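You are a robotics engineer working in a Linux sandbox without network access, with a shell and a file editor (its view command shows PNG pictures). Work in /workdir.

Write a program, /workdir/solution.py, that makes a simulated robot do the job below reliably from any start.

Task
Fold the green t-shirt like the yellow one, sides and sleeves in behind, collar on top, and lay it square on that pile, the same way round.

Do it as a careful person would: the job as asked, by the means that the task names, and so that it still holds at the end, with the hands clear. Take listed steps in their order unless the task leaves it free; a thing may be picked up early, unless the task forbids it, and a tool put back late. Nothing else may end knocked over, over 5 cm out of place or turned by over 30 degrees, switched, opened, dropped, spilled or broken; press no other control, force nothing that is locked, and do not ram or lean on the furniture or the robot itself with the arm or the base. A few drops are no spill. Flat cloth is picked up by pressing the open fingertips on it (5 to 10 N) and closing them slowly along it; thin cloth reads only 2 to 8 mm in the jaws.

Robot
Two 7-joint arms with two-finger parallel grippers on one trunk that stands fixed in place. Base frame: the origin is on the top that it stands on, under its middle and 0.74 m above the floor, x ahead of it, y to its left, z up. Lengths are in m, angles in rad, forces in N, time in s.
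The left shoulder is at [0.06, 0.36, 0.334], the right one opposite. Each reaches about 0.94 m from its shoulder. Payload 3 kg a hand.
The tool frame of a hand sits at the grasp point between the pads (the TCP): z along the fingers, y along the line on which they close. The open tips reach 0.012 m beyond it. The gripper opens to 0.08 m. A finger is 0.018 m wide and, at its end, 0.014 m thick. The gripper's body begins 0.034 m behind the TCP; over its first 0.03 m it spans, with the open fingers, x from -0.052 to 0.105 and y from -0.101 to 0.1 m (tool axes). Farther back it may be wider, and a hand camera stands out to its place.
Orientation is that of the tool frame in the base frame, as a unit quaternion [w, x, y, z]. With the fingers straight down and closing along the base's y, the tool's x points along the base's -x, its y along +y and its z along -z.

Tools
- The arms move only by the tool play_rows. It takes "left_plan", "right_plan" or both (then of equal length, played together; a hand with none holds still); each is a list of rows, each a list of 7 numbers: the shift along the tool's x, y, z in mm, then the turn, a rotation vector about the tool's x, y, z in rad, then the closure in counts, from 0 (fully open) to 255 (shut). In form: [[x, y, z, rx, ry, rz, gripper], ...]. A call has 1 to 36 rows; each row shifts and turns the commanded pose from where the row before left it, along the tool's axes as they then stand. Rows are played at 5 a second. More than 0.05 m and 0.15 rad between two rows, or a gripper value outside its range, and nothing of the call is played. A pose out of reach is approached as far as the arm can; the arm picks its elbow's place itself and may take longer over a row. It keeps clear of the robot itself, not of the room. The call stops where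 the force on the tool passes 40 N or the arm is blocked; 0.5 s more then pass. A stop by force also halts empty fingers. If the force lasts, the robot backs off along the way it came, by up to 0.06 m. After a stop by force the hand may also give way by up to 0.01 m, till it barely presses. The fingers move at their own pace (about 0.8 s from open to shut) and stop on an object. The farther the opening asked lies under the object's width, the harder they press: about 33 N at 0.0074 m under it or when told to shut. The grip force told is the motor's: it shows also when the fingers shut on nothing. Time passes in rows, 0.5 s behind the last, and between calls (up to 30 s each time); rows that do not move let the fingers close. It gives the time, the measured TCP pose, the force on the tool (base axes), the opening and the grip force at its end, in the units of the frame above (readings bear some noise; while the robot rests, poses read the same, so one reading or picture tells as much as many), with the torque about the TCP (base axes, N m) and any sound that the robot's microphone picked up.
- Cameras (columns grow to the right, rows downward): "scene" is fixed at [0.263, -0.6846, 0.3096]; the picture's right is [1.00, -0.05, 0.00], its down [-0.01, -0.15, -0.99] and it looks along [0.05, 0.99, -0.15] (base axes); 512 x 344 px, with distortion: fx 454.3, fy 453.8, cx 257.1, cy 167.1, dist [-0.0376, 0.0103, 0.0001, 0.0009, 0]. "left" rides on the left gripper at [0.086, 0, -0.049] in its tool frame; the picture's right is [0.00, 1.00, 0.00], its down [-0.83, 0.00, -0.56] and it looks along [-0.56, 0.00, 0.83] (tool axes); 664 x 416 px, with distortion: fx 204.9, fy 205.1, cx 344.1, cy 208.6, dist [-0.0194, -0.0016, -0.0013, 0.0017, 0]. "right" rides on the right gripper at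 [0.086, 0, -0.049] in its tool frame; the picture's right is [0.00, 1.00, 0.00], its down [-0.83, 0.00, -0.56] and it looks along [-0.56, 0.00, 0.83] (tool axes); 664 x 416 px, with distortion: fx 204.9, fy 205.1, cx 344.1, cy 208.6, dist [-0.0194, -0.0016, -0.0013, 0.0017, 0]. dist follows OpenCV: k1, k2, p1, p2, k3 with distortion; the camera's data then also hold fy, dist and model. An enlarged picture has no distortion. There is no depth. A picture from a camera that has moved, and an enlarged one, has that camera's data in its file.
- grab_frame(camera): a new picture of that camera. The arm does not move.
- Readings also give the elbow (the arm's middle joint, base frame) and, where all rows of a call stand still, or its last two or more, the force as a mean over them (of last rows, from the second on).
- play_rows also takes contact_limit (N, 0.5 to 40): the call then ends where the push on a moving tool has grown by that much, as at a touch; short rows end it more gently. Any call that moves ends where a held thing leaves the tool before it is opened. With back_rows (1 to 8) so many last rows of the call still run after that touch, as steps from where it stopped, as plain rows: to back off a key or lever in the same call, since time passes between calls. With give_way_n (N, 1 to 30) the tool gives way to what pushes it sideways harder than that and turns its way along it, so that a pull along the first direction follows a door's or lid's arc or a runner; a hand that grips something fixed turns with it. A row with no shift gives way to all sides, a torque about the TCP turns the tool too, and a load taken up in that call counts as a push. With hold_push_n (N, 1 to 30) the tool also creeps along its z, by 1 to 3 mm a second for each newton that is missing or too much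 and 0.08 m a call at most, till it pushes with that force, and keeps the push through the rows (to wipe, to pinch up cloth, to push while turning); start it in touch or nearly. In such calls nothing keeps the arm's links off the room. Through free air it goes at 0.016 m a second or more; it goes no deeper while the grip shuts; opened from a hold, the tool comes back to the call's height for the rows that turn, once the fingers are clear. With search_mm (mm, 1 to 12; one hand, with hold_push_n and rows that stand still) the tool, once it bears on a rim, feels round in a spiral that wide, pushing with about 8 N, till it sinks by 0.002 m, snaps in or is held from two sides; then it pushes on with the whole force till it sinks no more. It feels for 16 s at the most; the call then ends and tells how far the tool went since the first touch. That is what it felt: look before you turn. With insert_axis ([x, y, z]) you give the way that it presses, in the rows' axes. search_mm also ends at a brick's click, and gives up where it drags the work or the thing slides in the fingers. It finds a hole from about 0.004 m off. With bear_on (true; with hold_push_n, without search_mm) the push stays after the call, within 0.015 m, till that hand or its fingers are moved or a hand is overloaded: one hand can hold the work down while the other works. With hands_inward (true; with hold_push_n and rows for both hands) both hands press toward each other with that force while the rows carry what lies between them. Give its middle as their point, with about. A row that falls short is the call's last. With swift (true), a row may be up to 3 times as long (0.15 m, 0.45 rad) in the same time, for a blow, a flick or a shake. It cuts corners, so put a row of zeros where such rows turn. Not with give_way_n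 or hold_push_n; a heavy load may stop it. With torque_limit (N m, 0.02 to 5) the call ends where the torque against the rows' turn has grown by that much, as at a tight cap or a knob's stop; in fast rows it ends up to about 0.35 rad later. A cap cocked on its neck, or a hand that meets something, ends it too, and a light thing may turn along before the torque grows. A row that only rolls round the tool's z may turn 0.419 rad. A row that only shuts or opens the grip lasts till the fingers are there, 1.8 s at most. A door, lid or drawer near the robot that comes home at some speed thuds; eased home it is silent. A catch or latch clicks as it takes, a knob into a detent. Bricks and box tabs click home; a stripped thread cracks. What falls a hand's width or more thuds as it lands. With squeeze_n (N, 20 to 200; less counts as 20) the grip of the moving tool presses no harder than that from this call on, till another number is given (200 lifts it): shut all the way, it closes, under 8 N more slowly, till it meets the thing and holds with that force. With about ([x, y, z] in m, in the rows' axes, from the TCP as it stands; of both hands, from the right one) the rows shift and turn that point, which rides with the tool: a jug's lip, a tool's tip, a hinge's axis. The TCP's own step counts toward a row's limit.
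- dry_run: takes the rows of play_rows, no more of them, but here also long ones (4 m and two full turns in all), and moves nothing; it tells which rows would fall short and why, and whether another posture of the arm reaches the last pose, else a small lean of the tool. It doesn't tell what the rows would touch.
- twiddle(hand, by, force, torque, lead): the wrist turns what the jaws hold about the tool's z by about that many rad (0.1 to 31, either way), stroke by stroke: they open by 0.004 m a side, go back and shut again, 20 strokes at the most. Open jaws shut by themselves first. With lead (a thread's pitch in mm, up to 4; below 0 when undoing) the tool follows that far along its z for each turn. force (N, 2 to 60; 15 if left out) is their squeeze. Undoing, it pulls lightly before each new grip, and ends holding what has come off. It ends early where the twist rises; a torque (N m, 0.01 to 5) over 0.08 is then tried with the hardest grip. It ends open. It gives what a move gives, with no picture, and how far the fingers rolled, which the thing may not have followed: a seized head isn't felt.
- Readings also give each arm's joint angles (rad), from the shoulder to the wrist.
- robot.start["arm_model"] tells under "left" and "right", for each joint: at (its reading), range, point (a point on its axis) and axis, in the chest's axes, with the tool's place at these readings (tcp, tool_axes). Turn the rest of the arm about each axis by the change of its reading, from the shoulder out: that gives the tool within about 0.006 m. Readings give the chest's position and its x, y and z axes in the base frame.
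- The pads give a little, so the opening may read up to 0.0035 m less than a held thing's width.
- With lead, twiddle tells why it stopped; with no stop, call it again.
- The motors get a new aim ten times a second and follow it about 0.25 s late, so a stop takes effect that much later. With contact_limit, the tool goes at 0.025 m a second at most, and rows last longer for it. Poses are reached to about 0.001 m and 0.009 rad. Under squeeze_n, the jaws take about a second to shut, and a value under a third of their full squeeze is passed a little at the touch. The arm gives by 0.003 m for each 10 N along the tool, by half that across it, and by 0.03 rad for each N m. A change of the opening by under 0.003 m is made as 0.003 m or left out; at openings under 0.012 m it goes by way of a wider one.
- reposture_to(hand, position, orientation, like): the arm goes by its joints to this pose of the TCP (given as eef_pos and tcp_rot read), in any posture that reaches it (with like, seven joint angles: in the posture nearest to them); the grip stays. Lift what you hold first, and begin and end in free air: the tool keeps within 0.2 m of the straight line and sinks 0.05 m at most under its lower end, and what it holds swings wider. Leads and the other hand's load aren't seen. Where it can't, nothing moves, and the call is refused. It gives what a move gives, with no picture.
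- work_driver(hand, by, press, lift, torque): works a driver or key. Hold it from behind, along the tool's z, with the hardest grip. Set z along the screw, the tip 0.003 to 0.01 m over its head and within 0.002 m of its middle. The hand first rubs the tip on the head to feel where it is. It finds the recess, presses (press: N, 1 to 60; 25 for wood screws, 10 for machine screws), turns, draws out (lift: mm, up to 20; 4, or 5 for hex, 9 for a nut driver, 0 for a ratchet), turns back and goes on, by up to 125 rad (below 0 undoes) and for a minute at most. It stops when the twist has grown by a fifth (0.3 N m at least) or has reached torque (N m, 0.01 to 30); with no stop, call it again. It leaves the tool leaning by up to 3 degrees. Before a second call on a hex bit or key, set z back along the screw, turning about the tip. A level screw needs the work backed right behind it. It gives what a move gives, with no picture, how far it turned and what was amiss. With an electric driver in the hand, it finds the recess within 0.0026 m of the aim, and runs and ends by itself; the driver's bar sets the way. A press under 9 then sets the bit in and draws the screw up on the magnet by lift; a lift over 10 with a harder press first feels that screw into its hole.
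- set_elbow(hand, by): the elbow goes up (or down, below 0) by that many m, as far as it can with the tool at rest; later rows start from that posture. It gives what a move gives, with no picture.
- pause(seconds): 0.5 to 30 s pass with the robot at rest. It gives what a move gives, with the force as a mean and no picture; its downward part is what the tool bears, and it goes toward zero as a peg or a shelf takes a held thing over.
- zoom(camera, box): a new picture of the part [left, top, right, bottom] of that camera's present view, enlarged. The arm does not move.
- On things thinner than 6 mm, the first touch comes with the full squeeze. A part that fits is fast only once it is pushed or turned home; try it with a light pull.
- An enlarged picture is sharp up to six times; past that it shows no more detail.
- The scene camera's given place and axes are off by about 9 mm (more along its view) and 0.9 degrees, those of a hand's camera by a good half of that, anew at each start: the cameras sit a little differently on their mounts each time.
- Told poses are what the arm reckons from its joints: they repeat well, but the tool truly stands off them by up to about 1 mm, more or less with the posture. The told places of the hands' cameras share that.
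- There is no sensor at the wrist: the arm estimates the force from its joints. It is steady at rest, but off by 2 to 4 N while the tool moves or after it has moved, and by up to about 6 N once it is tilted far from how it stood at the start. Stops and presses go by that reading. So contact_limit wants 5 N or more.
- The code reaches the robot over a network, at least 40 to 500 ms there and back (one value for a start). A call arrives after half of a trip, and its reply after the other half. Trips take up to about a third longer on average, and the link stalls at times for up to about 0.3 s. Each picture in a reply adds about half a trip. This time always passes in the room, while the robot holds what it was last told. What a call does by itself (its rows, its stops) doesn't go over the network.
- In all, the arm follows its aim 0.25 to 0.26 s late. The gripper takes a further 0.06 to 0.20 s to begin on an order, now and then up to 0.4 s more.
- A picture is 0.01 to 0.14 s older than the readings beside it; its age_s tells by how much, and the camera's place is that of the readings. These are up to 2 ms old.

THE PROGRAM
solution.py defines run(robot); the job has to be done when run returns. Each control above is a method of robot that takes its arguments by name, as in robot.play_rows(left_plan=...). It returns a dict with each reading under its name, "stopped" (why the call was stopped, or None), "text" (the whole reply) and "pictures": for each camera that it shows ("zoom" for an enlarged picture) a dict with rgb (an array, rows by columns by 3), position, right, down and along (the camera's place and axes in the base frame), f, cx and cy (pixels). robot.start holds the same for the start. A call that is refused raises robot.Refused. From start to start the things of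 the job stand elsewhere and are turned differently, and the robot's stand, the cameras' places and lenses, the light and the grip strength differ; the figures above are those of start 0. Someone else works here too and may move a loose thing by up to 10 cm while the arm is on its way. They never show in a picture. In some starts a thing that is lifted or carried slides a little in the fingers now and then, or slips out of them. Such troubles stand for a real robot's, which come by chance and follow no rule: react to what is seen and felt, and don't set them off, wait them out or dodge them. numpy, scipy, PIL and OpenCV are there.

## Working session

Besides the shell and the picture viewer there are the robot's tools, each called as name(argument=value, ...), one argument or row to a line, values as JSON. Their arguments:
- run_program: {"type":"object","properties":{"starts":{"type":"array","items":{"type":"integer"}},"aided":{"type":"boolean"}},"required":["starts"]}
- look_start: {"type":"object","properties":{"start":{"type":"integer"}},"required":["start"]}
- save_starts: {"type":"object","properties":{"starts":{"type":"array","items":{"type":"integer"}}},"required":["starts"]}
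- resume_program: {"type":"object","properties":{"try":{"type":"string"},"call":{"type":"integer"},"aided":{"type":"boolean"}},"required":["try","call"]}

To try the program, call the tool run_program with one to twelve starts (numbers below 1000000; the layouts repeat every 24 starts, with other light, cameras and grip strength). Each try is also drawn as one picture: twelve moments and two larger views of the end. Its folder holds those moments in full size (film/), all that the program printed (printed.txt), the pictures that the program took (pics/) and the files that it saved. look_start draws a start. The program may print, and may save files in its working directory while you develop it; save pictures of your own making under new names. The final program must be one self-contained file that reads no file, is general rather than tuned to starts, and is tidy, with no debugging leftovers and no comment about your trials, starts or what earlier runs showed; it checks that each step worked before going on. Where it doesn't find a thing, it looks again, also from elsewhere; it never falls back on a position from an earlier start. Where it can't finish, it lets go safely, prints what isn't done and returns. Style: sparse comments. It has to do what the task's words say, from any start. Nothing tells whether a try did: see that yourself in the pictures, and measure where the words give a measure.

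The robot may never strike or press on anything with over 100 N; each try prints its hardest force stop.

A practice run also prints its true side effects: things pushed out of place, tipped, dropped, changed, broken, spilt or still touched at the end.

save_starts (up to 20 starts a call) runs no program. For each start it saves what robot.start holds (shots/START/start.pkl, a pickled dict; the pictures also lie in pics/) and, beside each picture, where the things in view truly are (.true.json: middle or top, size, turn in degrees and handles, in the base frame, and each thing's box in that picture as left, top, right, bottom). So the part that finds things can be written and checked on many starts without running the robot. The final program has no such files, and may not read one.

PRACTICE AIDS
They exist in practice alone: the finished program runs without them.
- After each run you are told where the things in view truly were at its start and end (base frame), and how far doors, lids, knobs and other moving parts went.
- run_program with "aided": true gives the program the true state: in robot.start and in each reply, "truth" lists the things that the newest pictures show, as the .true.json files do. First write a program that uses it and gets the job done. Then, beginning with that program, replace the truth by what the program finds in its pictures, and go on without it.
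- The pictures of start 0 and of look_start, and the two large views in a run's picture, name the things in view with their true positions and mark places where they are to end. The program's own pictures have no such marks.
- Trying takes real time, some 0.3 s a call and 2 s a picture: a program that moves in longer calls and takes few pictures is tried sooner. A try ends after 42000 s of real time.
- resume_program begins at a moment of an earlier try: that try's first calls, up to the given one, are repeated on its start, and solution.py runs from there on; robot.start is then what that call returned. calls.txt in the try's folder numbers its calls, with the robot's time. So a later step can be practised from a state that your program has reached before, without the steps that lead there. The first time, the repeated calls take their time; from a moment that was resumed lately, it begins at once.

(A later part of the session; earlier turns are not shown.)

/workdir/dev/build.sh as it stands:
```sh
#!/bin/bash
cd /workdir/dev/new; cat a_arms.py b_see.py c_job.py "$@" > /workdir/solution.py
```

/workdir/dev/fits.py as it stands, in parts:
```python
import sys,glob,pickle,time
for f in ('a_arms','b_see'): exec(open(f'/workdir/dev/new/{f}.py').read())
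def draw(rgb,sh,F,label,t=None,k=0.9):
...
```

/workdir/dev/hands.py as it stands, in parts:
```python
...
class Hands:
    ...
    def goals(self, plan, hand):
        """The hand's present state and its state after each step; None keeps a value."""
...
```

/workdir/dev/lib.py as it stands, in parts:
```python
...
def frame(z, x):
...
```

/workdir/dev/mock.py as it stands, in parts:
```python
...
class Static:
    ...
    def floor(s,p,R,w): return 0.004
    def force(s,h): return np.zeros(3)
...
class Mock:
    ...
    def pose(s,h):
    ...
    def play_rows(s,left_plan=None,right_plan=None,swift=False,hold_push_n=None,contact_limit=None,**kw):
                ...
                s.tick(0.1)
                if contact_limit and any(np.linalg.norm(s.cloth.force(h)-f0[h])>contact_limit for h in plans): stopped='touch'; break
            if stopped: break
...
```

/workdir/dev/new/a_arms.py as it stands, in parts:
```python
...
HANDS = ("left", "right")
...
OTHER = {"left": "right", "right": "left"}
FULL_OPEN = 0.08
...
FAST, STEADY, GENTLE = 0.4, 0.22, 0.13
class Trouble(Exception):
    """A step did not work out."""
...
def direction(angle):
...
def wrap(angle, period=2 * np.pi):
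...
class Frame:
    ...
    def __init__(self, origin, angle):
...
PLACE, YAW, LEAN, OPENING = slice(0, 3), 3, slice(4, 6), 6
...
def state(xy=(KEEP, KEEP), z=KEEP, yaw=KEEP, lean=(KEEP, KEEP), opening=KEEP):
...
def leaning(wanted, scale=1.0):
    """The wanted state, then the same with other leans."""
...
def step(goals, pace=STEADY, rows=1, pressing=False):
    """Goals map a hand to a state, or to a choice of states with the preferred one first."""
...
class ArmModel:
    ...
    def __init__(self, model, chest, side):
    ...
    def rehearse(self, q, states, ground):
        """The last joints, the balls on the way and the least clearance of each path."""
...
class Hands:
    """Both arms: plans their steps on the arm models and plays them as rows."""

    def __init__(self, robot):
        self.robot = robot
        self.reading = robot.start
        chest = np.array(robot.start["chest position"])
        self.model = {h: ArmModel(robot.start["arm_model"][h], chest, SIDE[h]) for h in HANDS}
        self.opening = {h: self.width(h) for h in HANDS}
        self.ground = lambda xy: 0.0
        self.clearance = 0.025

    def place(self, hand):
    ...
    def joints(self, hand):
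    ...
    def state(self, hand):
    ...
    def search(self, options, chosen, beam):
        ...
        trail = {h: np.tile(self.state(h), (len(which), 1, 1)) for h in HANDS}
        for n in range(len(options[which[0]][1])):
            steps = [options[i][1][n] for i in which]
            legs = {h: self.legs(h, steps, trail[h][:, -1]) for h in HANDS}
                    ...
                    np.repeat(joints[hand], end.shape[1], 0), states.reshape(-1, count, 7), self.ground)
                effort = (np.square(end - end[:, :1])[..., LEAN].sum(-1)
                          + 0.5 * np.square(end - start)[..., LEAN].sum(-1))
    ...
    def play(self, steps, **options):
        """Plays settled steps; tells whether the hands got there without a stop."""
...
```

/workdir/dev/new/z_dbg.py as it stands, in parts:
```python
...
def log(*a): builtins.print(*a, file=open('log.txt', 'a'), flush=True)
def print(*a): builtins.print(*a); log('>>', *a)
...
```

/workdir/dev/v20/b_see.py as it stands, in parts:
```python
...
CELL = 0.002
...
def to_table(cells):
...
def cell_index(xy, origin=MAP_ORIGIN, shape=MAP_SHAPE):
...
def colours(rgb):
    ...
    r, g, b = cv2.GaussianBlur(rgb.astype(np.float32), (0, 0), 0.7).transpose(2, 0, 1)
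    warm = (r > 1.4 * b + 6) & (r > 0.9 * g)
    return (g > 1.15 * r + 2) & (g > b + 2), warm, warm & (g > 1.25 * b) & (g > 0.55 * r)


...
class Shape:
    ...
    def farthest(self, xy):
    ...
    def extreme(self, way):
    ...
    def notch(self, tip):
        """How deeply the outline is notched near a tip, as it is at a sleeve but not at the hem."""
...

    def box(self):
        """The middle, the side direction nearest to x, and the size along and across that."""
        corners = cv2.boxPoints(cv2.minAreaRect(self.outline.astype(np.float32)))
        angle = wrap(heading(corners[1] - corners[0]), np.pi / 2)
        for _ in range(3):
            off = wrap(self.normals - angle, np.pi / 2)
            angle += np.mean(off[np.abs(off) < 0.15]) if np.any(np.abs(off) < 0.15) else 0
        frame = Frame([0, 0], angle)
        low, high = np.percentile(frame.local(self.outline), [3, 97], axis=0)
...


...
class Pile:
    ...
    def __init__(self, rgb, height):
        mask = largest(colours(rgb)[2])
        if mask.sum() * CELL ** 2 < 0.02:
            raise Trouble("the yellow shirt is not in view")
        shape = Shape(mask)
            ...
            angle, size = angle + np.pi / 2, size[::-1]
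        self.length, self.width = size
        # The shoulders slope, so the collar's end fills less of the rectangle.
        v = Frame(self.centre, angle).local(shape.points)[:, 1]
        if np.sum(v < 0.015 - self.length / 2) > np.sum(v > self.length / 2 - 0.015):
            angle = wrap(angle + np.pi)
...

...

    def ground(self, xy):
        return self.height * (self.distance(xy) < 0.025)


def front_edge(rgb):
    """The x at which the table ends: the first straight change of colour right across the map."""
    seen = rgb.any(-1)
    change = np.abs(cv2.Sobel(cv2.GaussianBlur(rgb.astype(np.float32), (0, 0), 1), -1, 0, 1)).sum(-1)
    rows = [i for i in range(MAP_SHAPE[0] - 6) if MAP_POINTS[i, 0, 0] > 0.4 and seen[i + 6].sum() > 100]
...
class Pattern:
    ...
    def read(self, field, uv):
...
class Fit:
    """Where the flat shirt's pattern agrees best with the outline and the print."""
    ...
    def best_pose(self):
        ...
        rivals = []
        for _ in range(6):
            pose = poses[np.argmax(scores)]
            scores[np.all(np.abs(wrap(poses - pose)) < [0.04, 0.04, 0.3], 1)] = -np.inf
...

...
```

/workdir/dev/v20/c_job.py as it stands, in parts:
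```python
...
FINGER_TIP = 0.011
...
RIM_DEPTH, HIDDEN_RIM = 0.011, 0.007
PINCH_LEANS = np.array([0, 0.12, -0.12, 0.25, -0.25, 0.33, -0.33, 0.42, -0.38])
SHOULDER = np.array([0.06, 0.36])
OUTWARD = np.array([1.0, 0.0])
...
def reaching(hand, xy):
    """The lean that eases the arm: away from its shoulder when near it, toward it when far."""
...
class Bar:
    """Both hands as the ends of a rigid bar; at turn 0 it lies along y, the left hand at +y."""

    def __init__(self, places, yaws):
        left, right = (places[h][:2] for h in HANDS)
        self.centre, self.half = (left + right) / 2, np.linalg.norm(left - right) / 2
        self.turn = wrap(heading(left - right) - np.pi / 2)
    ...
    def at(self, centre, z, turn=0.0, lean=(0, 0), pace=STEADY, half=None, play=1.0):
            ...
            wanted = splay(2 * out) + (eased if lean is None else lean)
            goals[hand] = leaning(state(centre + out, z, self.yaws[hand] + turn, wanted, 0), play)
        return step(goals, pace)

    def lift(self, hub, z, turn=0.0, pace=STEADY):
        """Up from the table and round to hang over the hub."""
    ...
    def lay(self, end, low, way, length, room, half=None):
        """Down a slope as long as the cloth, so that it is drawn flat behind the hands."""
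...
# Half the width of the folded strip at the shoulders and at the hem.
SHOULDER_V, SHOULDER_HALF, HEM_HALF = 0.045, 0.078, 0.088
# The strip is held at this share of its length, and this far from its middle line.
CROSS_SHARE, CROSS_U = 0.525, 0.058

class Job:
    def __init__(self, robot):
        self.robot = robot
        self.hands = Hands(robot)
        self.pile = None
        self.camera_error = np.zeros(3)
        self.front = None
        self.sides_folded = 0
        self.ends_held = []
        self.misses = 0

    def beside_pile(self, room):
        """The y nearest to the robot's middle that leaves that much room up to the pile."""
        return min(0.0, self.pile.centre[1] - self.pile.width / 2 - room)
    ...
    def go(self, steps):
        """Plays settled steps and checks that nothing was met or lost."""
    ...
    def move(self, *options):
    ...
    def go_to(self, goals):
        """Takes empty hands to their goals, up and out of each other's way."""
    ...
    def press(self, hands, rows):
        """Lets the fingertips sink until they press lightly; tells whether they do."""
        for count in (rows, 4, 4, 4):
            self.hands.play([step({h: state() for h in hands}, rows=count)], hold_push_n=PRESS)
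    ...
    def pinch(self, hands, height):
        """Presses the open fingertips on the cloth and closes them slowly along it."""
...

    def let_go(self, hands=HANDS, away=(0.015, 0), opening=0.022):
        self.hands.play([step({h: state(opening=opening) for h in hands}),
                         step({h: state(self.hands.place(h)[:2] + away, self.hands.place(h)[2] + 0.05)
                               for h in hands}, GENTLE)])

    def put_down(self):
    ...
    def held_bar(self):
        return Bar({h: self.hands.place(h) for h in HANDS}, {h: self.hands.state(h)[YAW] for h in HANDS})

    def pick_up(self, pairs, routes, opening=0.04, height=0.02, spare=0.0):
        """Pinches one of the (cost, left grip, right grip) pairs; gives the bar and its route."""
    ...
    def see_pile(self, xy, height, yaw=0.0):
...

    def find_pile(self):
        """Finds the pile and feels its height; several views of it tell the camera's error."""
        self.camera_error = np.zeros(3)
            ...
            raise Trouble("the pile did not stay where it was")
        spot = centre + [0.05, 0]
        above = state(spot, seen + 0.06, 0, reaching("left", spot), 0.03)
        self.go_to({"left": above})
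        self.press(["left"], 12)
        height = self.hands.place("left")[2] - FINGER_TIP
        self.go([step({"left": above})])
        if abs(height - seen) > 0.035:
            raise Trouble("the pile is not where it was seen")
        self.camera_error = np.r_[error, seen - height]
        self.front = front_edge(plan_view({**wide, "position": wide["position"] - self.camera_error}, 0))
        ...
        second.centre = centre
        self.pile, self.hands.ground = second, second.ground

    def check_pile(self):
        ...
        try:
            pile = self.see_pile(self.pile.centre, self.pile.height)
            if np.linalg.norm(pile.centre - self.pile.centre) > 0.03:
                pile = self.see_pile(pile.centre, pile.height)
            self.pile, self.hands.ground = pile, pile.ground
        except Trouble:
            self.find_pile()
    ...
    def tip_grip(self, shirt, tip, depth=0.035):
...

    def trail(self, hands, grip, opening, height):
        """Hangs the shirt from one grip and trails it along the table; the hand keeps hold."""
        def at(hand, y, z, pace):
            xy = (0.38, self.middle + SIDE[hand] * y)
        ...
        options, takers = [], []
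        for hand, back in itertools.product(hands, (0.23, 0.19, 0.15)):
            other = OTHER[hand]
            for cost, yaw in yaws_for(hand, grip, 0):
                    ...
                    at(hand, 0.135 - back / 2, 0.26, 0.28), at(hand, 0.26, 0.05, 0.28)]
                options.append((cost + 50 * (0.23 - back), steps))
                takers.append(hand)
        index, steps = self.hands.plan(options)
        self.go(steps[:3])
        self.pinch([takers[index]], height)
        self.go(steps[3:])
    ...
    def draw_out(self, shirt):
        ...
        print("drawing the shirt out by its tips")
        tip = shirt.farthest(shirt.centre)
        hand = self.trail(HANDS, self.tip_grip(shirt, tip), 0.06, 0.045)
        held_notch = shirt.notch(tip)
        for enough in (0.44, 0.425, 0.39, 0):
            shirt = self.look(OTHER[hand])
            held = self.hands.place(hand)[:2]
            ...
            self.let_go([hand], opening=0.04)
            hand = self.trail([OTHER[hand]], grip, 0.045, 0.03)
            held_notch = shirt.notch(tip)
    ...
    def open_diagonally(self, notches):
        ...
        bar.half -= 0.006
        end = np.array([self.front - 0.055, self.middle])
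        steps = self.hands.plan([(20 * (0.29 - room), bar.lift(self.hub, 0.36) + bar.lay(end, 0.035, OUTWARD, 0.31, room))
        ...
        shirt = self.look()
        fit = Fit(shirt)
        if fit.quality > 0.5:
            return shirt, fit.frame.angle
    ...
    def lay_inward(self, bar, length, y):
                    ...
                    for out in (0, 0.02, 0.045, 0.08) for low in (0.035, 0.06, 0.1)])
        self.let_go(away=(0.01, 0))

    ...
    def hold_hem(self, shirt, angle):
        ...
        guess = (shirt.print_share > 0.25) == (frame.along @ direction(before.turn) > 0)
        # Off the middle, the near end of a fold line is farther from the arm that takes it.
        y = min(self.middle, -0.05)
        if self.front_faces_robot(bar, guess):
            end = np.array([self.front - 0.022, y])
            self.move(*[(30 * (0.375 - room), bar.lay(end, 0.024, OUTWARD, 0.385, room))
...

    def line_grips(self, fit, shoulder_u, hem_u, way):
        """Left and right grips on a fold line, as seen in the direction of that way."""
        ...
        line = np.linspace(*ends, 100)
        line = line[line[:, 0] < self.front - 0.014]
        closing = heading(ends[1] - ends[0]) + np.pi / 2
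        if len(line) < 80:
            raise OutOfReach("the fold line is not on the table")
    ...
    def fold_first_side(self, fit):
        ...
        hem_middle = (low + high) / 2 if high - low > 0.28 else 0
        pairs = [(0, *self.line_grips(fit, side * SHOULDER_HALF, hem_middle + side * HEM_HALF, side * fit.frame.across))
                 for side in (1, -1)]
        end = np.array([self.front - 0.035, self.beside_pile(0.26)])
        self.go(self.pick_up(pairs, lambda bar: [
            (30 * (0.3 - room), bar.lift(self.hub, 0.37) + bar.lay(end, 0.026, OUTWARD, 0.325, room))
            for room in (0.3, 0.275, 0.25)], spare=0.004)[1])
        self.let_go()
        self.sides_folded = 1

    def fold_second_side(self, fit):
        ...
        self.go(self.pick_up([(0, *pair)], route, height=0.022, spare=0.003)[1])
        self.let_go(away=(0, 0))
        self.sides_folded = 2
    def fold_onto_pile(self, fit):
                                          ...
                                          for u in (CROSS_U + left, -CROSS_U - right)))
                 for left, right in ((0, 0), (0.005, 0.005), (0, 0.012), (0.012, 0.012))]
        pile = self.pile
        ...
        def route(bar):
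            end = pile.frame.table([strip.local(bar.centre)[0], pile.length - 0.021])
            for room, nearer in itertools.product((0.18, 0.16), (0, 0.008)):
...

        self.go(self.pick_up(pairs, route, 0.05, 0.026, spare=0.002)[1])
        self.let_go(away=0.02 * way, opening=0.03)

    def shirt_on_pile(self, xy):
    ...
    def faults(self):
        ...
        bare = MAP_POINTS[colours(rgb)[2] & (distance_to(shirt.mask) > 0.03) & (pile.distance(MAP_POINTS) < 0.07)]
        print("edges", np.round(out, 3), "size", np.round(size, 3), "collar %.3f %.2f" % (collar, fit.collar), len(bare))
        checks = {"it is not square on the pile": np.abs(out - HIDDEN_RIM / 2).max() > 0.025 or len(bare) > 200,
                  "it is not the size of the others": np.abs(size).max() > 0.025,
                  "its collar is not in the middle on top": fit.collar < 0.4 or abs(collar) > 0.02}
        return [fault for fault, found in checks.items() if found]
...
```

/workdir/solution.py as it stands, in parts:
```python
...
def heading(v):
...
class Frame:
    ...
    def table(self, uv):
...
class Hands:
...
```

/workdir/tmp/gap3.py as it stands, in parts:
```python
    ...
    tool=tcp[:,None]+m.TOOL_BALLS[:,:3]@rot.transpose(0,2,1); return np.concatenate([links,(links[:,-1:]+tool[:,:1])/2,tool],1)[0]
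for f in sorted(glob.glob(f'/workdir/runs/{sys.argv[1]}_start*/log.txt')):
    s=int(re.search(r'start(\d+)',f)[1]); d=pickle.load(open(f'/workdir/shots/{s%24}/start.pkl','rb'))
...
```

View /workdir/tmp/a.png

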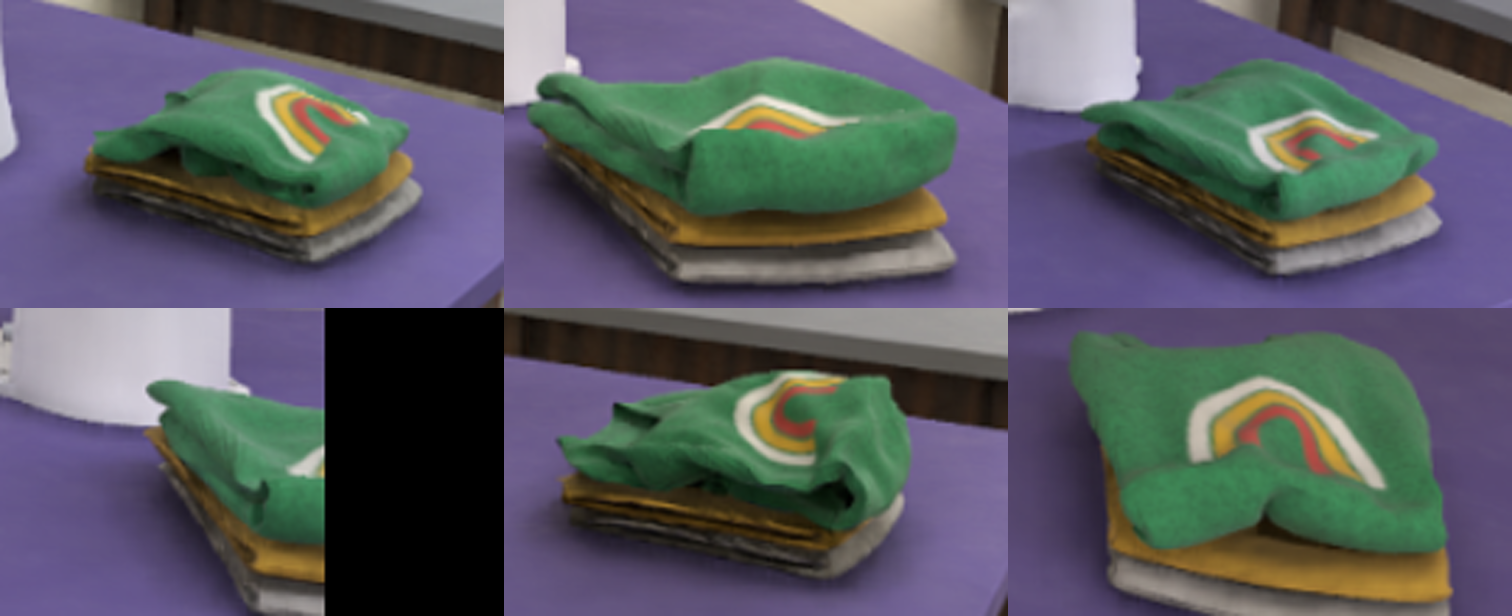

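```bash
cd /workdir; python3 - <<'E'
def edit(p,pairs):
    p='/workdir/dev/new/'+p; s=open(p).read()
    for a,b in pairs:
        assert s.count(a)==1,(p,s.count(a),a)
        s=s.replace(a,b)
    open(p,'w').write(s)

edit('a_arms.py',[
("""    def __init__(self, robot):
        self.robot = robot
        self.reading = robot.start
""","""    def __init__(self, robot, ground):
        self.robot, self.ground = robot, ground
        self.reading = robot.start
"""),
("        self.ground = lambda xy: 0.0\n",""),
("""        for n in range(len(options[which[0]][1])):
""","""        at_rest = {h: self.model[h].rehearse(joints[h][:1], trail[h][:1], self.ground)[2] for h in HANDS}
        for n in range(len(options[which[0]][1])):
"""),
("""                effort = (np.square(end - end[:, :1])""","""                if hand in at_rest:
                    # A hand may stay in a tight spot, or leave it.
                    margins = np.where(margins > at_rest[hand] - 0.002, np.maximum(margins, 0), margins)
                    if any(hand in s for s in steps):
                        del at_rest[hand]
                effort = (np.square(end - end[:, :1])"""),
])

edit('b_see.py',[
("    warm = (r > 1.4 * b + 6) & (r > 0.9 * g)\n","    warm = (r > 1.4 * b + 6) & (r > 0.9 * g) & (r > 0.85 * np.median(r[r > 1]))\n"),
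("""    def box(self):
""","""    def bulge(self, angle):
        \"\"\"How far the outline stands out in that direction beyond the bulk of that side.\"\"\"
        reach = self.outline @ direction(angle)
        return reach.max() - np.median(reach[np.cos(self.normals - angle) > 0.7])

    def box(self):
"""),
("""        if mask.sum() * CELL ** 2 < 0.02:
""","""        if not 0.02 < mask.sum() * CELL ** 2 < 0.08:
"""),
("""        self.length, self.width = size
""","""        self.length, self.width = size
        if shape.area < 0.8 * size.prod() or self.length > 2 * self.width:
            raise Trouble("the yellow shirt is not wholly in view")
"""),
])

edit('c_job.py',[
("0.33, -0.33, 0.42, -0.38])","0.33, -0.33, 0.42, -0.38, 0.47])"),
("""            goals[hand] = leaning(state(centre + out, z, self.yaws[hand] + turn, wanted, 0), play)
""","""            goals[hand] = leaning(state(centre + out, z, self.yaws[hand] + turn, wanted, 0), play)
            goals[hand][:, :2] += FINGER_TIP * goals[hand][:, LEAN]
"""),
('"""Both hands as the ends of a rigid bar; at turn 0 it lies along y, the left hand at +y."""',
 '"""The hands\' fingertips as the ends of a rigid bar; at turn 0 it lies along y, the left at +y."""'),
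("0.045, 0.078, 0.088","0.045, 0.077, 0.085"),
("CROSS_SHARE, CROSS_U = 0.525, 0.058","CROSS_SHARE, CROSS_U = 0.525, 0.052"),
("self.hands = Hands(robot)\n","self.hands = Hands(robot, self.ground)\n"),
("""        self.sides_folded = 0
        self.ends_held = []
""","""        self.sides_folded = 0
        self.strip_angle = None
        self.ends_held = []
"""),
("""    def beside_pile(self, room):
""","""    def ground(self, xy):
        \"\"\"The height to keep above: the pile, the table, or a slope down from its front edge.\"\"\"
        if self.pile is None:
            return 0.0
        return self.pile.ground(xy) - 0.4 * np.maximum(0, xy[..., 0] - self.front - 0.005)

    def beside_pile(self, room):
"""),
("for count in (rows, 4, 4, 4):","for count in (rows, 4, 4, 4, 4, 4):"),
("""    def let_go(self, hands=HANDS, away=(0.015, 0), opening=0.022):
        self.hands.play([step({h: state(opening=opening) for h in hands}),
                         step({h: state(self.hands.place(h)[:2] + away, self.hands.place(h)[2] + 0.05)
                               for h in hands}, GENTLE)])
""","""    def let_go(self, hands=HANDS, ways=((0.015, 0, 0.05),), opening=0.022):
        \"\"\"Opens the fingers and takes them away by these offsets, one after the other.\"\"\"
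        def shifted(hand, way):
            *xy, z = self.hands.place(hand) + way
            return state(xy, z)

        self.hands.play([step({h: state(opening=opening) for h in hands})]
                        + [step({h: shifted(h, way) for h in hands}, GENTLE) for way in ways])
"""),
("""        return Bar({h: self.hands.place(h) for h in HANDS}, {h: self.hands.state(h)[YAW] for h in HANDS})
""","""        now = {h: self.hands.state(h) for h in HANDS}
        return Bar({h: s[:2] - FINGER_TIP * s[LEAN] for h, s in now.items()},
                   {h: s[YAW] for h, s in now.items()})
"""),
("""        left, right = (places[h][:2] for h in HANDS)
""","""        left, right = (places[h] for h in HANDS)
"""),
("""        spot = centre + [0.05, 0]
        above = state(spot, seen + 0.06, 0, reaching("left", spot), 0.03)
        self.go_to({"left": above})
        self.press(["left"], 12)
        height = self.hands.place("left")[2] - FINGER_TIP
        self.go([step({"left": above})])
        if abs(height - seen) > 0.035:
            raise Trouble("the pile is not where it was seen")
""","""        height = self.feel_top(centre + [0.04, 0], seen)
"""),
("""        self.pile, self.hands.ground = second, second.ground
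""","""        self.pile = second
"""),
("""    def find_pile(self):
""","""    def feel_top(self, xy, guess):
        \"\"\"The height at which the fingertips meet the pile.\"\"\"
        above = state(xy, guess + 0.055, 0, reaching("left", xy), 0.03)
        self.go_to({"left": above})
        self.hands.play([step({"left": state(z=guess - 0.025)}, rows=20)], contact_limit=8)
        met = self.hands.reading["stopped"] and self.press(["left"], 4)
        height = self.hands.place("left")[2] - FINGER_TIP
        self.go([step({"left": above})])
        if not met or height < 0.008:
            raise Trouble("the pile is not where it was seen")
        return height

    def find_pile(self):
"""),
("""            pile = self.see_pile(self.pile.centre, self.pile.height)
            if np.linalg.norm(pile.centre - self.pile.centre) > 0.03:
                pile = self.see_pile(pile.centre, pile.height)
            self.pile, self.hands.ground = pile, pile.ground
""","""            pile = self.see_pile(self.pile.centre, self.pile.height)
            if np.linalg.norm(pile.centre - self.pile.centre) > 0.03:
                pile = self.see_pile(pile.centre, pile.height)
            self.pile = pile
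"""),
("""    def trail(self, hands, grip, opening, height):
        \"\"\"Hangs the shirt from one grip and trails it along the table; the hand keeps hold.\"\"\"
""","""    def trail(self, hands, grips, opening, height):
        \"\"\"Trails the shirt along the table by the first grip in reach; gives the hand and that grip's index.\"\"\"
"""),
("""        for hand, back in itertools.product(hands, (0.23, 0.19, 0.15)):
""","""        for (n, grip), hand, back in itertools.product(enumerate(grips), hands, (0.23, 0.19, 0.15)):
"""),
("""                options.append((cost + 50 * (0.23 - back), steps))
                takers.append(hand)
""","""                options.append((cost + 50 * (0.23 - back) + 15 * n, steps))
                takers.append((hand, n))
"""),
("self.pinch([takers[index]], height)","self.pinch([takers[index][0]], height)"),
("""        tip = shirt.farthest(shirt.centre)
        hand = self.trail(HANDS, self.tip_grip(shirt, tip), 0.06, 0.045)
        held_notch = shirt.notch(tip)
""","""        tip = shirt.farthest(shirt.centre)
        tips = [tip, shirt.farthest(tip), shirt.extreme(OUTWARD)]
        hand, taken = self.trail(HANDS, [self.tip_grip(shirt, tip) for tip in tips], 0.06, 0.045)
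        held_notch = shirt.notch(tips[taken])
"""),
("hand = self.trail([OTHER[hand]], grip, 0.045, 0.03)","hand = self.trail([OTHER[hand]], [grip], 0.045, 0.03)[0]"),
("end = np.array([self.front - 0.055, self.middle])","end = np.array([self.front - 0.058, self.middle])"),
("self.let_go(away=(0.01, 0))","self.let_go(ways=[(0.01, 0, 0.05)])"),
("""        # Off the middle, the near end of a fold line is farther from the arm that takes it.
        y = min(self.middle, -0.05)
""","""        y = self.beside_pile(0.275)
"""),
("end = np.array([self.front - 0.022, y])","end = np.array([self.front - 0.025, y])"),
("""    def line_grips(self, fit, shoulder_u, hem_u, way):""","""    def line_grips(self, fit, shoulder_u, hem_u, way, inset=0.0):"""),
("""        line = line[line[:, 0] < self.front - 0.014]
""","""        line = line[(line[:, 0] >= line[:, 0].min() + inset) & (line[:, 0] < self.front - 0.014)]
"""),
("if len(line) < 80:","if len(line) < 75:"),
("""        pairs = [(0, *self.line_grips(fit, side * SHOULDER_HALF, hem_middle + side * HEM_HALF, side * fit.frame.across))
                 for side in (1, -1)]
        end = np.array([self.front - 0.035, self.beside_pile(0.26)])
        self.go(self.pick_up(pairs, lambda bar: [
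            (30 * (0.3 - room), bar.lift(self.hub, 0.37) + bar.lay(end, 0.026, OUTWARD, 0.325, room))
            for room in (0.3, 0.275, 0.25)], spare=0.004)[1])
        self.let_go()
        self.sides_folded = 1
""","""        pairs = [(300 * inset, *self.line_grips(fit, side * SHOULDER_HALF, hem_middle + side * HEM_HALF,
                                                side * fit.frame.across, inset))
                 for side in (1, -1) for inset in (0, 0.015, 0.035)]
        end = np.array([self.front - 0.038, self.beside_pile(0.26)])
        bar, steps = self.pick_up(pairs, lambda bar: [
            (30 * (0.3 - room), bar.lift(self.hub, 0.37) + bar.lay(end, 0.026, OUTWARD, 0.325, room))
            for room in (0.3, 0.275, 0.25)], spare=0.004)
        self.go(steps)
        self.let_go()
        self.sides_folded, self.strip_angle = 1, fit.frame.angle - bar.turn
"""),
("self.let_go(away=(0, 0))","self.let_go(ways=[(0, 0, 0.05)])"),
("((0, 0), (0.005, 0.005), (0, 0.012), (0.012, 0.012))","((0, 0), (0.004, 0.004), (0.009, 0.009), (0.016, 0.016))"),
("pile.length - 0.021])","pile.length - 0.026])"),
("""        self.go(self.pick_up(pairs, route, 0.05, 0.026, spare=0.002)[1])
        self.let_go(away=0.02 * way, opening=0.03)
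""","""        self.go(self.pick_up(pairs, route, 0.05, 0.026)[1])
        # On their way out the fingers stroke the pinched fold flat.
        self.let_go(ways=[(*0.03 * way, 0.004), (*0.04 * way, 0.06)], opening=0.03)
"""),
("""        print("edges", np.round(out, 3), "size", np.round(size, 3), "collar %.3f %.2f" % (collar, fit.collar), len(bare))
""","""        angle = pile.frame.angle + wrap(shirt.box()[1] - pile.frame.angle, np.pi / 2)
        bulges = [shirt.bulge(angle + turn) for turn in (-np.pi / 2, 0, np.pi / 2)]
        print("edges", np.round(out, 3), "size", np.round(size, 3), "collar %.3f %.2f" % (collar, fit.collar), len(bare), "bulges", np.round(bulges, 3), "angle %.3f" % (angle - pile.frame.angle))
"""),
("""                  "its collar is not""","""                  "something sticks out": max(bulges) > 0.015,
                  "its collar is not"""),
("        fit = Fit(shirt)\n        sides =","        fit = Fit(shirt, self.strip_angle if self.sides_folded else None)\n        sides ="),
])
E
sed -i '/^if START in (8, 12, 13)/d; /^if START in (15, 16, 17)/d' dev/new/z_dbg.py; dev/build.sh z_dbg.py; cat tmp/faults.py; cat dev/fits.py | head -30
```

```text
import sys,glob,pickle,re,numpy as np,importlib.util,os
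os.chdir('/workdir/tmp')
sp=importlib.util.spec_from_file_location('sol','/workdir/solution.py'); S=importlib.util.module_from_spec(sp); sp.loader.exec_module(S)
run=sys.argv[1]
for s in sys.argv[2].split(','):
    d=f'/workdir/runs/{run}_start{s}'; fs=sorted(glob.glob(d+'/p*_top.pkl')); L=open(d+'/log.txt').read()
    err=np.array(re.search(r'find_pile.*err \[([^\]]*)\]',L)[1].split(),float); h=float(re.search(r'find_pile.* h (\S+)',L)[1])
    def view(f,z):
        p,t=pickle.load(open(f,'rb')); return S.plan_view({**p,'position':np.array(p['position'])-err},z),t
    pile=None
    for f in fs[-2:-5:-1]:
        p,t=pickle.load(open(f,'rb'))
        if p['position'][1]>0.25: pile=S.Pile(view(f,h-S.RIM_DEPTH)[0],h); break
    j=S.Job.__new__(S.Job); j.pile=pile; rgb,t=view(fs[-1],h+0.022); j.shirt_on_pile=lambda xy: rgb
    print(s,pile.centre,'%.3f %.3f'%(pile.length,pile.width),t and t.get('corners'),t and t.get('top_z')); print('  ',j.faults())
import sys,glob,pickle,time
for f in ('a_arms','b_see'): exec(open(f'/workdir/dev/new/{f}.py').read())
def draw(rgb,sh,F,label,t=None,k=0.9):
    im=rgb[:,:,::-1].copy(); px=lambda xy:np.round((np.asarray(xy)-MAP_ORIGIN)/CELL)[...,::-1].astype(np.int32)
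    if F:
        cv2.polylines(im,[px(F.frame.table(mirrored(np.r_[TOP_LINE,SIDE_LINE,HEM_LINE])))],True,(255,255,255),1)
    if sh:
        for p in px(sh.print)[::6]: im[p[1],p[0]]=(255,0,0)
    if t:
        for c,col in zip(t['own_corners']+[t['neck']],[(0,0,255),(0,140,255),(255,255,0),(255,100,0),(255,255,255)]): cv2.circle(im,tuple(px(c[:2])),3,col,-1)
    im=cv2.resize(im[40:320,170:490],None,fx=k,fy=k,interpolation=cv2.INTER_AREA)
    for i,l in enumerate(label): cv2.putText(im,l,(3,13+14*i),0,0.42,(255,255,255),1)
    return im
def sheet(ims,c,name='/workdir/tmp/a.png'):
    while len(ims)%c: ims.append(0*ims[0])
    cv2.imwrite(name,np.vstack([np.hstack(ims[i:i+c]) for i in range(0,len(ims),c)]))
if __name__=='__main__':
    ims=[]
    for f in sum([sorted(glob.glob('/workdir/runs/'+a)) for a in sys.argv[1:]],[]):
        p,t=pickle.load(open(f,'rb')); rgb=plan_view(p,0.005)
        try: sh=Shirt(rgb)
        except Trouble: continue
        if sh.area<0.045: continue
        t0=time.time(); F=Fit(sh)
        ims.append(draw(rgb,sh,F,[f.split('runs/')[1][:-8].replace('start','')+' A%.3f p%.2f'%(sh.area,sh.print_share),'q%.2f t%.2f s%.2f h%.2f c%.2f'%(F.quality,F.top,F.sides,F.hem,F.collar)],t))
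    print(time.time()-t0); sheet(ims,5)
```

```bash
cd /workdir; python3 tmp/faults.py 020 6,7,8,11,12,13,15 | grep -v "^[0-9]"; python3 tmp/faults.py 018 0,1,2,3,4,10 | grep -v "^[0-9]"; cat > tmp/t.py <<'E'
import sys,glob,pickle,re,numpy as np,importlib.util,os
os.chdir('/workdir/tmp')
sp=importlib.util.spec_from_file_location('sol','/workdir/solution.py'); S=importlib.util.module_from_spec(sp); sp.loader.exec_module(S)
out=[]
for f in sorted(glob.glob('/workdir/runs/0[12][08]_start*/p01_wide.pkl')):
    p,t=pickle.load(open(f,'rb'))
    try: P=S.Pile(S.plan_view(p,0.031),0.042); out.append('%s %.3f,%.3f %.3fx%.3f a%.2f'%(f[14:25],*P.centre,P.length,P.width,P.frame.angle))
    except S.Trouble as e: out.append(f[14:25]+str(e))
for i in range(0,len(out),3): print(' | '.join(out[i:i+3]))
E
python3 tmp/t.py
```

```text
edges [ 0.013 -0.     0.007  0.009] size [0.014 0.002] collar -0.009 0.86 0 bulges [0.006 0.002 0.014] angle 0.110
   []
edges [ 0.017  0.009 -0.002  0.013] size [0.007 0.015] collar -0.021 0.73 0 bulges [0.005 0.005 0.016] angle 0.192
   ['something sticks out', 'its collar is not in the middle on top']
edges [ 0.    -0.005  0.006  0.002] size [-0.001 -0.01 ] collar -0.001 0.87 0 bulges [0.004 0.007 0.009] angle 0.016
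   []
edges [0.006 0.006 0.017 0.   ] size [ 0.016 -0.   ] collar -0.018 0.91 0 bulges [0.005 0.003 0.011] angle 0.056
   []
edges [-0.003  0.006  0.025  0.002] size [0.015 0.002] collar -0.018 0.87 0 bulges [0.003 0.004 0.015] angle 0.022
   []
edges [ 0.001  0.001  0.021 -0.001] size [ 0.015 -0.007] collar -0.002 0.78 0 bulges [0.005 0.002 0.015] angle 0.060
   []
edges [0.004 0.008 0.013 0.017] size [0.01  0.018] collar 0.011 0.87 0 bulges [0.003 0.003 0.006] angle -0.049
   []
edges [0.011 0.002 0.017 0.002] size [ 0.021 -0.003] collar -0.013 0.78 0 bulges [0.004 0.003 0.013] angle 0.072
   []
edges [0.019 0.003 0.009 0.004] size [ 0.021 -0.001] collar -0.006 0.95 0 bulges [0.008 0.002 0.011] angle 0.089
   []
edges [ 0.014 -0.013  0.017  0.008] size [ 0.024 -0.012] collar 0.001 0.86 0 bulges [0.004 0.003 0.017] angle 0.076
   ['something sticks out']
edges [ 0.021 -0.01   0.006  0.01 ] size [ 0.019 -0.007] collar 0.018 0.86 0 bulges [0.008 0.005 0.002] angle -0.003
   []
edges [0.016 0.003 0.013 0.003] size [ 0.022 -0.001] collar -0.009 0.93 0 bulges [0.006 0.004 0.013] angle 0.030
   []
edges [ 0.022 -0.021  0.026  0.017] size [ 0.041 -0.012] collar 0.028 0.84 21 bulges [0.027 0.003 0.003] angle -0.112
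   ['it is not the size of the others', 'something sticks out', 'its collar is not in the middle on top']
018_start0/ 0.330,0.435 0.214x0.177 a0.05 | 018_start1/ 0.321,0.423 0.209x0.176 a0.04 | 018_start10 0.318,0.437 0.218x0.182 a0.05
018_start11 0.323,0.330 0.217x0.180 a0.04 | 018_start14 0.324,0.419 0.212x0.175 a0.04 | 018_start2/ 0.314,0.436 0.217x0.181 a0.06
018_start22 0.311,0.433 0.216x0.180 a0.06 | 018_start3/ 0.324,0.430 0.215x0.180 a0.06 | 018_start4/ 0.315,0.452 0.220x0.185 a0.04
018_start5/ 0.325,0.433 0.216x0.179 a0.04 | 018_start7/ 0.320,0.546 0.221x0.184 a0.05 | 018_start9/ 0.320,0.352 0.226x0.188 a0.04
020_start11 0.324,0.331 0.217x0.179 a0.05 | 020_start12 0.322,0.439 0.217x0.180 a0.05 | 020_start13 0.312,0.332 0.218x0.181 a0.05
020_start14 0.324,0.419 0.212x0.175 a0.04 | 020_start15 0.312,0.438 0.217x0.180 a0.06 | 020_start16 0.316,0.438 0.217x0.181 a0.05
020_start17 0.320,0.323 0.214x0.176 a0.04 | 020_start5/ 0.324,0.434 0.215x0.180 a0.04 | 020_start6/ 0.319,0.455 0.224x0.186 a0.03
020_start7/ 0.319,0.548 0.221x0.184 a0.07 | 020_start8/ 0.320,0.440 0.218x0.181 a0.04 | 020_start9/ 0.322,0.352 0.225x0.188 a0.05
```

```bash
cd /workdir; cat > tmp/strip.py <<'E'
import sys,glob,pickle,re,numpy as np,importlib.util,os
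os.chdir('/workdir/tmp')
sp=importlib.util.spec_from_file_location('sol','/workdir/solution.py'); S=importlib.util.module_from_spec(sp); sp.loader.exec_module(S)
for d in sorted(glob.glob(f'/workdir/runs/{sys.argv[1]}_start*')):
    L=open(d+'/log.txt').read().split('\n'); n=0; m=re.search(r'find_pile.*err \[([^\]]*)\]','\n'.join(L))
    if not m: continue
    err=np.array(m[1].split(),float); out=[]
    for i,l in enumerate(L):
        if l.startswith('>> folding the first'): n=1
        elif l.startswith('>> folding the second'): n=2
        elif l.startswith('>>'): n=0
        elif n and l.startswith('pic') and ' top' in l:
            p,t=pickle.load(open(d+'/p%02d_top.pkl'%int(l.split()[1]),'rb')); sh=S.Shirt(S.plan_view({**p,'position':np.array(p['position'])-err},0.005))
            a=S.heading(sh.centre-np.array(t['neck'][:2])); F=S.Fit(sh,np.copysign(np.pi/2,a)); j=S.Job.__new__(S.Job); j.sides_folded=n
            r=j.sides_behind(F); out.append(f"{n}->{r} c{F.collar:.2f} a{F.frame.angle:.2f} len {F.ends(0)[1]:.3f}"+('' if r==n else str((F.spans()[1].T*1000).astype(int)).replace('\n',''))); n=0
    print(d[14:],' | '.join(out))
E
python3 tmp/strip.py 020; python3 tmp/strip.py 018
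```

```text
020_start11 1->1 c0.84 a-1.55 len 0.432 | 2->2 c0.91 a-1.54 len 0.431
020_start12 1->1 c0.85 a-1.58 len 0.428 | 2->2 c0.83 a-1.59 len 0.439
020_start13 1->1 c0.87 a-1.59 len 0.432 | 2->2 c0.77 a-1.63 len 0.431
020_start14 1->1 c0.83 a-1.63 len 0.429 | 2->2 c0.80 a-1.59 len 0.441
020_start15 1->1 c0.75 a-1.63 len 0.446 | 2->2 c0.84 a-1.60 len 0.451
020_start16 1->None c0.86 a1.70 len 0.378[[ 76  77  79  84  87  90  94 125] [209 245 228 201 153 149 144 139]]
020_start5 1->1 c0.77 a1.61 len 0.453 | 2->2 c0.85 a1.59 len 0.455
020_start6 1->1 c0.80 a-1.59 len 0.435 | 2->2 c0.76 a-1.61 len 0.438
020_start7 1->1 c0.88 a-1.57 len 0.434 | 2->2 c0.79 a-1.58 len 0.438
020_start8 1->1 c0.80 a1.66 len 0.393 | 2->2 c0.77 a1.63 len 0.400
020_start9 
018_start0 1->1 c0.69 a-1.61 len 0.409 | 2->None c0.93 a-1.63 len 0.247[[82 81 80 78 78 78 77 78] [82 83 84 85 88 89 90 89]]
018_start1 1->1 c0.93 a-1.58 len 0.431 | 2->None c0.93 a-1.57 len 0.251[[79 79 79 79 81 83 83 85] [72 72 84 84 84 84 84 84]]
018_start10 1->1 c0.77 a1.56 len 0.454 | 2->None c0.00 a1.57 len 0.236[[90 90 90 92 92 91 90 86] [86 87 87 87 87 89 89 89]]
018_start11 
018_start14 1->1 c0.79 a1.60 len 0.445 | 2->None c0.00 a1.57 len 0.234[[87 87 87 89 89 91 91 91] [88 90 90 90 92 92 92 86]]
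018_start2 1->1 c0.87 a-1.60 len 0.437 | 2->None c0.84 a-1.59 len 0.244[[86 87 87 89 88 88 88 89] [77 78 78 78 79 79 79 80]]
018_start22 1->1 c0.85 a1.57 len 0.419 | 2->None c0.00 a1.57 len 0.229[[88 90 92 94 92 90 88 84] [86 87 87 89 89 89 89 93]]
018_start3 1->1 c0.81 a-1.64 len 0.447 | 2->None c0.85 a-1.60 len 0.273[[85 82 84 85 84 86 87 88] [82 81 81 82 83 83 84 84]]
018_start4 1->1 c0.86 a-1.60 len 0.426 | 2->None c0.88 a-1.59 len 0.246[[75 76 76 76 77 77 78 78] [80 81 81 83 84 84 84 85]]
018_start5 1->1 c0.83 a1.60 len 0.444 | 2->None c0.00 a1.57 len 0.232[[83 83 83 83 85 85 85 85] [84 84 85 85 84 86 86 84]]
018_start7 1->None c0.45 a-1.62 len 0.435[[229 229 202 165 168 170 174 179] [ 75  79  79  79  81  82  82  82]] | 2->None c0.00 a-1.57 len 0.172[[77 79 79 79 87 85 79  0] [82 82 81 80 78 78 78  0]]
018_start9 
```

```bash
cd /workdir; python3 - <<'E'
p='/workdir/dev/new/b_see.py'; s=open(p).read()
a="""            angle += np.mean(off[np.abs(off) < 0.15]) if np.any(np.abs(off) < 0.15) else 0
"""
assert a in s
s=s.replace(a,"""            angle += np.average(off, weights=np.exp(-np.square(off / 0.25)))
""").replace("""        for _ in range(3):
            off = wrap(self.normals""","""        for _ in range(6):
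            off = wrap(self.normals""")
open(p,'w').write(s)
E
dev/build.sh z_dbg.py; python3 tmp/faults.py 020 6,7,8,11,12,13,15 | grep  "^edg"; python3 tmp/faults.py 018 0,1,2,3,4,10 | grep  "^edg"; cat > tmp/t2.py <<'E'
import sys,glob,pickle,re,numpy as np,importlib.util,os,cv2
os.chdir('/workdir/tmp')
sp=importlib.util.spec_from_file_location('sol','/workdir/solution.py'); S=importlib.util.module_from_spec(sp); sp.loader.exec_module(S)
ims=[]
for s in (6,7,8,11,12,13,15):
    fs=sorted(glob.glob(f'/workdir/runs/020_start{s}/p*_top.pkl')); out=[]
    for f in (fs[0],fs[1],fs[-2]):
        p,t=pickle.load(open(f,'rb')); rgb=S.plan_view(p,0.031); P=S.Pile(rgb,0.042); out.append('%.3f'%P.frame.angle)
    print(s,out)
    if s in (8,12):
        im=rgb[:,:,::-1].copy(); k=4; c=S.cell_index(P.centre); im=cv2.resize(im[c[0]-75:c[0]+75,c[1]-75:c[1]+75],None,fx=k,fy=k,interpolation=cv2.INTER_CUBIC)
        pts=P.frame.table([[-P.width/2,0],[P.width/2,0],[P.width/2,P.length],[-P.width/2,P.length]]); px=((pts-S.to_table(c))/S.CELL+75.5)[:,::-1]*k
        cv2.polylines(im,[px.astype(np.int32)],True,(255,255,255),1); ims.append(im)
cv2.imwrite('a.png',np.hstack(ims))
E
python3 tmp/t2.py
```

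```text
edges [0.013 0.    0.008 0.01 ] size [0.014 0.003] collar -0.006 0.86 0 bulges [0.009 0.003 0.014] angle 0.093
edges [ 0.017  0.009 -0.002  0.014] size [0.007 0.016] collar -0.022 0.73 0 bulges [0.007 0.006 0.008] angle 0.090
edges [ 0.    -0.004  0.006  0.002] size [-0.001 -0.009] collar -0.001 0.87 0 bulges [0.004 0.006 0.008] angle 0.021
edges [0.006 0.007 0.017 0.   ] size [0.015 0.   ] collar -0.019 0.91 0 bulges [0.006 0.003 0.009] angle 0.013
edges [-0.003  0.006  0.025  0.002] size [0.015 0.002] collar -0.018 0.87 0 bulges [0.002 0.004 0.01 ] angle -0.019
edges [ 0.001  0.001  0.021 -0.   ] size [ 0.015 -0.006] collar -0.001 0.77 0 bulges [0.007 0.003 0.013] angle 0.020
edges [0.001 0.007 0.015 0.017] size [0.009 0.017] collar 0.007 0.86 0 bulges [0.003 0.003 0.005] angle -0.026
edges [0.011 0.002 0.017 0.002] size [ 0.021 -0.003] collar -0.017 0.78 0 bulges [0.004 0.003 0.012] angle 0.053
edges [0.019 0.004 0.009 0.004] size [0.021 0.001] collar -0.006 0.93 0 bulges [0.011 0.003 0.009] angle 0.070
edges [ 0.014 -0.012  0.017  0.008] size [ 0.024 -0.011] collar 0.000 0.85 0 bulges [0.007 0.003 0.014] angle 0.033
edges [ 0.02  -0.011  0.006  0.01 ] size [ 0.019 -0.007] collar 0.015 0.86 0 bulges [0.008 0.005 0.002] angle 0.010
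edges [0.016 0.003 0.013 0.003] size [ 0.021 -0.   ] collar -0.009 0.90 0 bulges [0.006 0.004 0.011] angle 0.015
edges [ 0.022 -0.022  0.026  0.016] size [ 0.041 -0.013] collar 0.027 0.84 21 bulges [0.025 0.004 0.005] angle -0.073
6 ['0.025', '0.022', '0.026']
7 ['0.027', '0.026', '0.029']
8 ['0.023', '0.019', '0.021']
11 ['0.032', '0.034', '0.033']
12 ['0.023', '0.025', '0.025']
13 ['0.038', '0.040', '0.038']
15 ['0.039', '0.037', '0.033']
```

View /workdir/tmp/a.png

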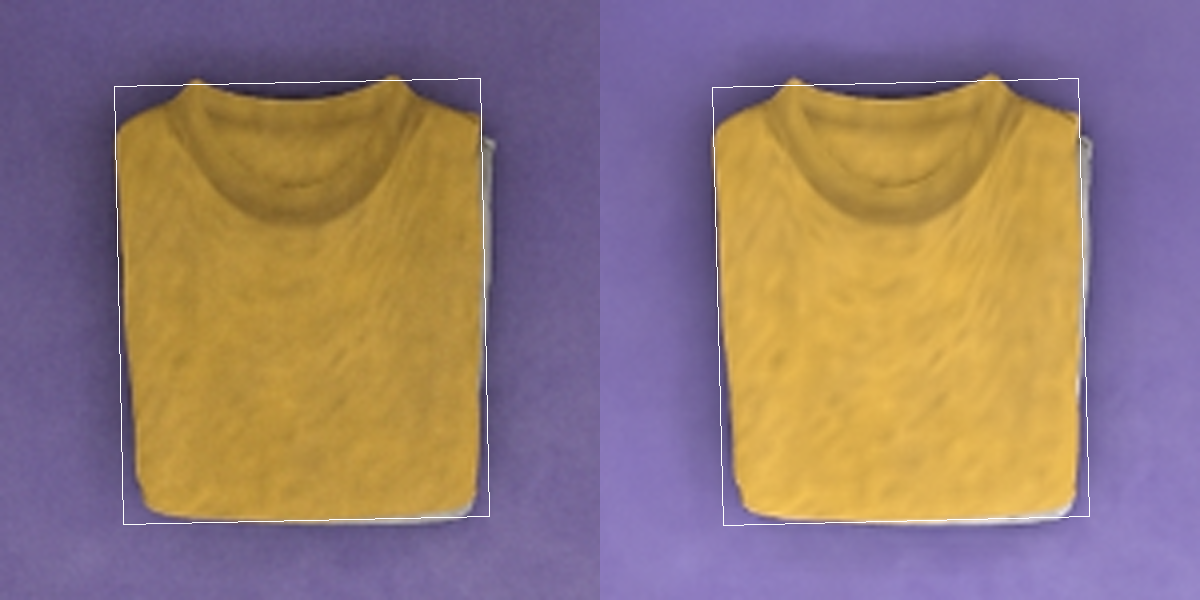

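```bash
cd /workdir; python3 - <<'E'
p='/workdir/dev/mock.py'; s=open(p).read()
s=s.replace("""                if contact_limit and any(np.linalg.norm(s.cloth.force(h)-f0[h])>contact_limit for h in plans): stopped='touch'; break""",
"""                if contact_limit and any(np.linalg.norm(s.cloth.force(h)-f0[h])>contact_limit or s.pose(h)[0][2]-0.012<s.cloth.floor(*s.pose(h),s.w[h]) for h in plans): stopped='touch'; break""")
open(p,'w').write(s)
E
cat >> dev/new/z_dbg.py <<'E'
def pat_down(self):
    pile = self.pile
    def at(v, up, pace):
        xy = pile.frame.table([0, v])
        return step({"left": state(xy, pile.height + up, pile.frame.angle, reaching("left", xy)[0] * OUTWARD, FULL_OPEN)}, pace)
    self.go_to({"left": at(0.2, 0.1, STEADY)["left"]})
    self.move((0, [s for v in (0.2, 0.15, 0.1) for s in (at(v, 0.07, STEADY), at(v, 0.024, 0.1), step({}, rows=2), at(v, 0.07, STEADY))]))
_faults = Job.faults
def faults(self):
    out = _faults(self); log('>> pats'); pat_down(self); _faults(self); return out
Job.faults = faults
LAST_START, TIME_LIMIT = 0, 310
E
dev/build.sh z_dbg.py; time dev/mocks.sh hemfar:0 hemfar:11 near:7 down:9 far:3 heap:17
```

```text
== hemfar:11: hem;first;second;pile;2 edges [-0.006 -0.024 -0.004  0.002] size [-0.017 -0.029] collar 0.004 0.84 0 bulges [0.005 0.003 0.005] angle -0.020;not done: it is not square on the pile; it is not the size of the others;start 11 sim 127 real 12 ;
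  find_pile [0.323 0.334] a 0.001 h 0.046 size 0.236 0.198 err [-0.008 -0.     0.018] front 0.518
   infeasible:  repos 2
== near:7: first;second;pile;2 edges [-0.002 -0.023 -0.    -0.   ] size [-0.009 -0.03 ] collar -0.004 0.89 2 bulges [0.002 0.003 0.008] angle 0.036;not done: it is not square on the pile; it is not the size of the others;start 7 sim 105 real 16 ;
  find_pile [0.322 0.535] a -0.000 h 0.046 size 0.228 0.194 err [-0.001 -0.001  0.003] front 0.520
   infeasible:  repos 1
== hemfar:0: hem;tips;top;tips;top;tips;top;not done: the shirt is not folded and not on the pile;start 0 sim 316 real 33 ;
  find_pile [0.321 0.434] a 0.000 h 0.046 size 0.234 0.196 err [ 0.001 -0.001  0.012] front 0.516
   infeasible:  repos 3
== down:9: hem;first;second;pile;2 edges [-0.004 -0.023  0.016 -0.002] size [ 0.005 -0.032] collar 0.010 0.76 2 bulges [0.005 0.003 0.007] angle -0.076;not done: it is not square on the pile; it is not the size of the others;start 9 sim 127 real 15 ;
  find_pile [0.321 0.334] a 0.000 h 0.046 size 0.224 0.188 err [-0.001  0.004 -0.006] front 0.516
   infeasible:  repos 2
== far:3: first;second;pile;2 edges [ 0.004 -0.021 -0.008 -0.002] size [-0.011 -0.03 ] collar -0.001 0.82 0 bulges [0.005 0.003 0.004] angle -0.043;not done: it is not the size of the others;start 3 sim 103 real 17 ;
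  find_pile [0.321 0.435] a 0.000 h 0.046 size 0.230 0.196 err [ 0.013 -0.011  0.009] front 0.520
   infeasible:  repos 1
== heap:17: tips;top;tips;top;hem;first;second;pile;2 edges [-0.006 -0.022 -0.     0.002] size [-0.013 -0.027] collar -0.004 0.85 1 bulges [0.004 0.002 0.004] angle 0.002;not done: it is not square on the pile; it is not the size of the others;start 17 sim 350 real 37 ;
  find_pile [0.322 0.335] a -0.000 h 0.046 size 0.229 0.194 err [-0.001 -0.006  0.001] front 0.518
   infeasible:  repos 4
real	1m23.961s
user	2m6.769s
sys	0m5.267s
```

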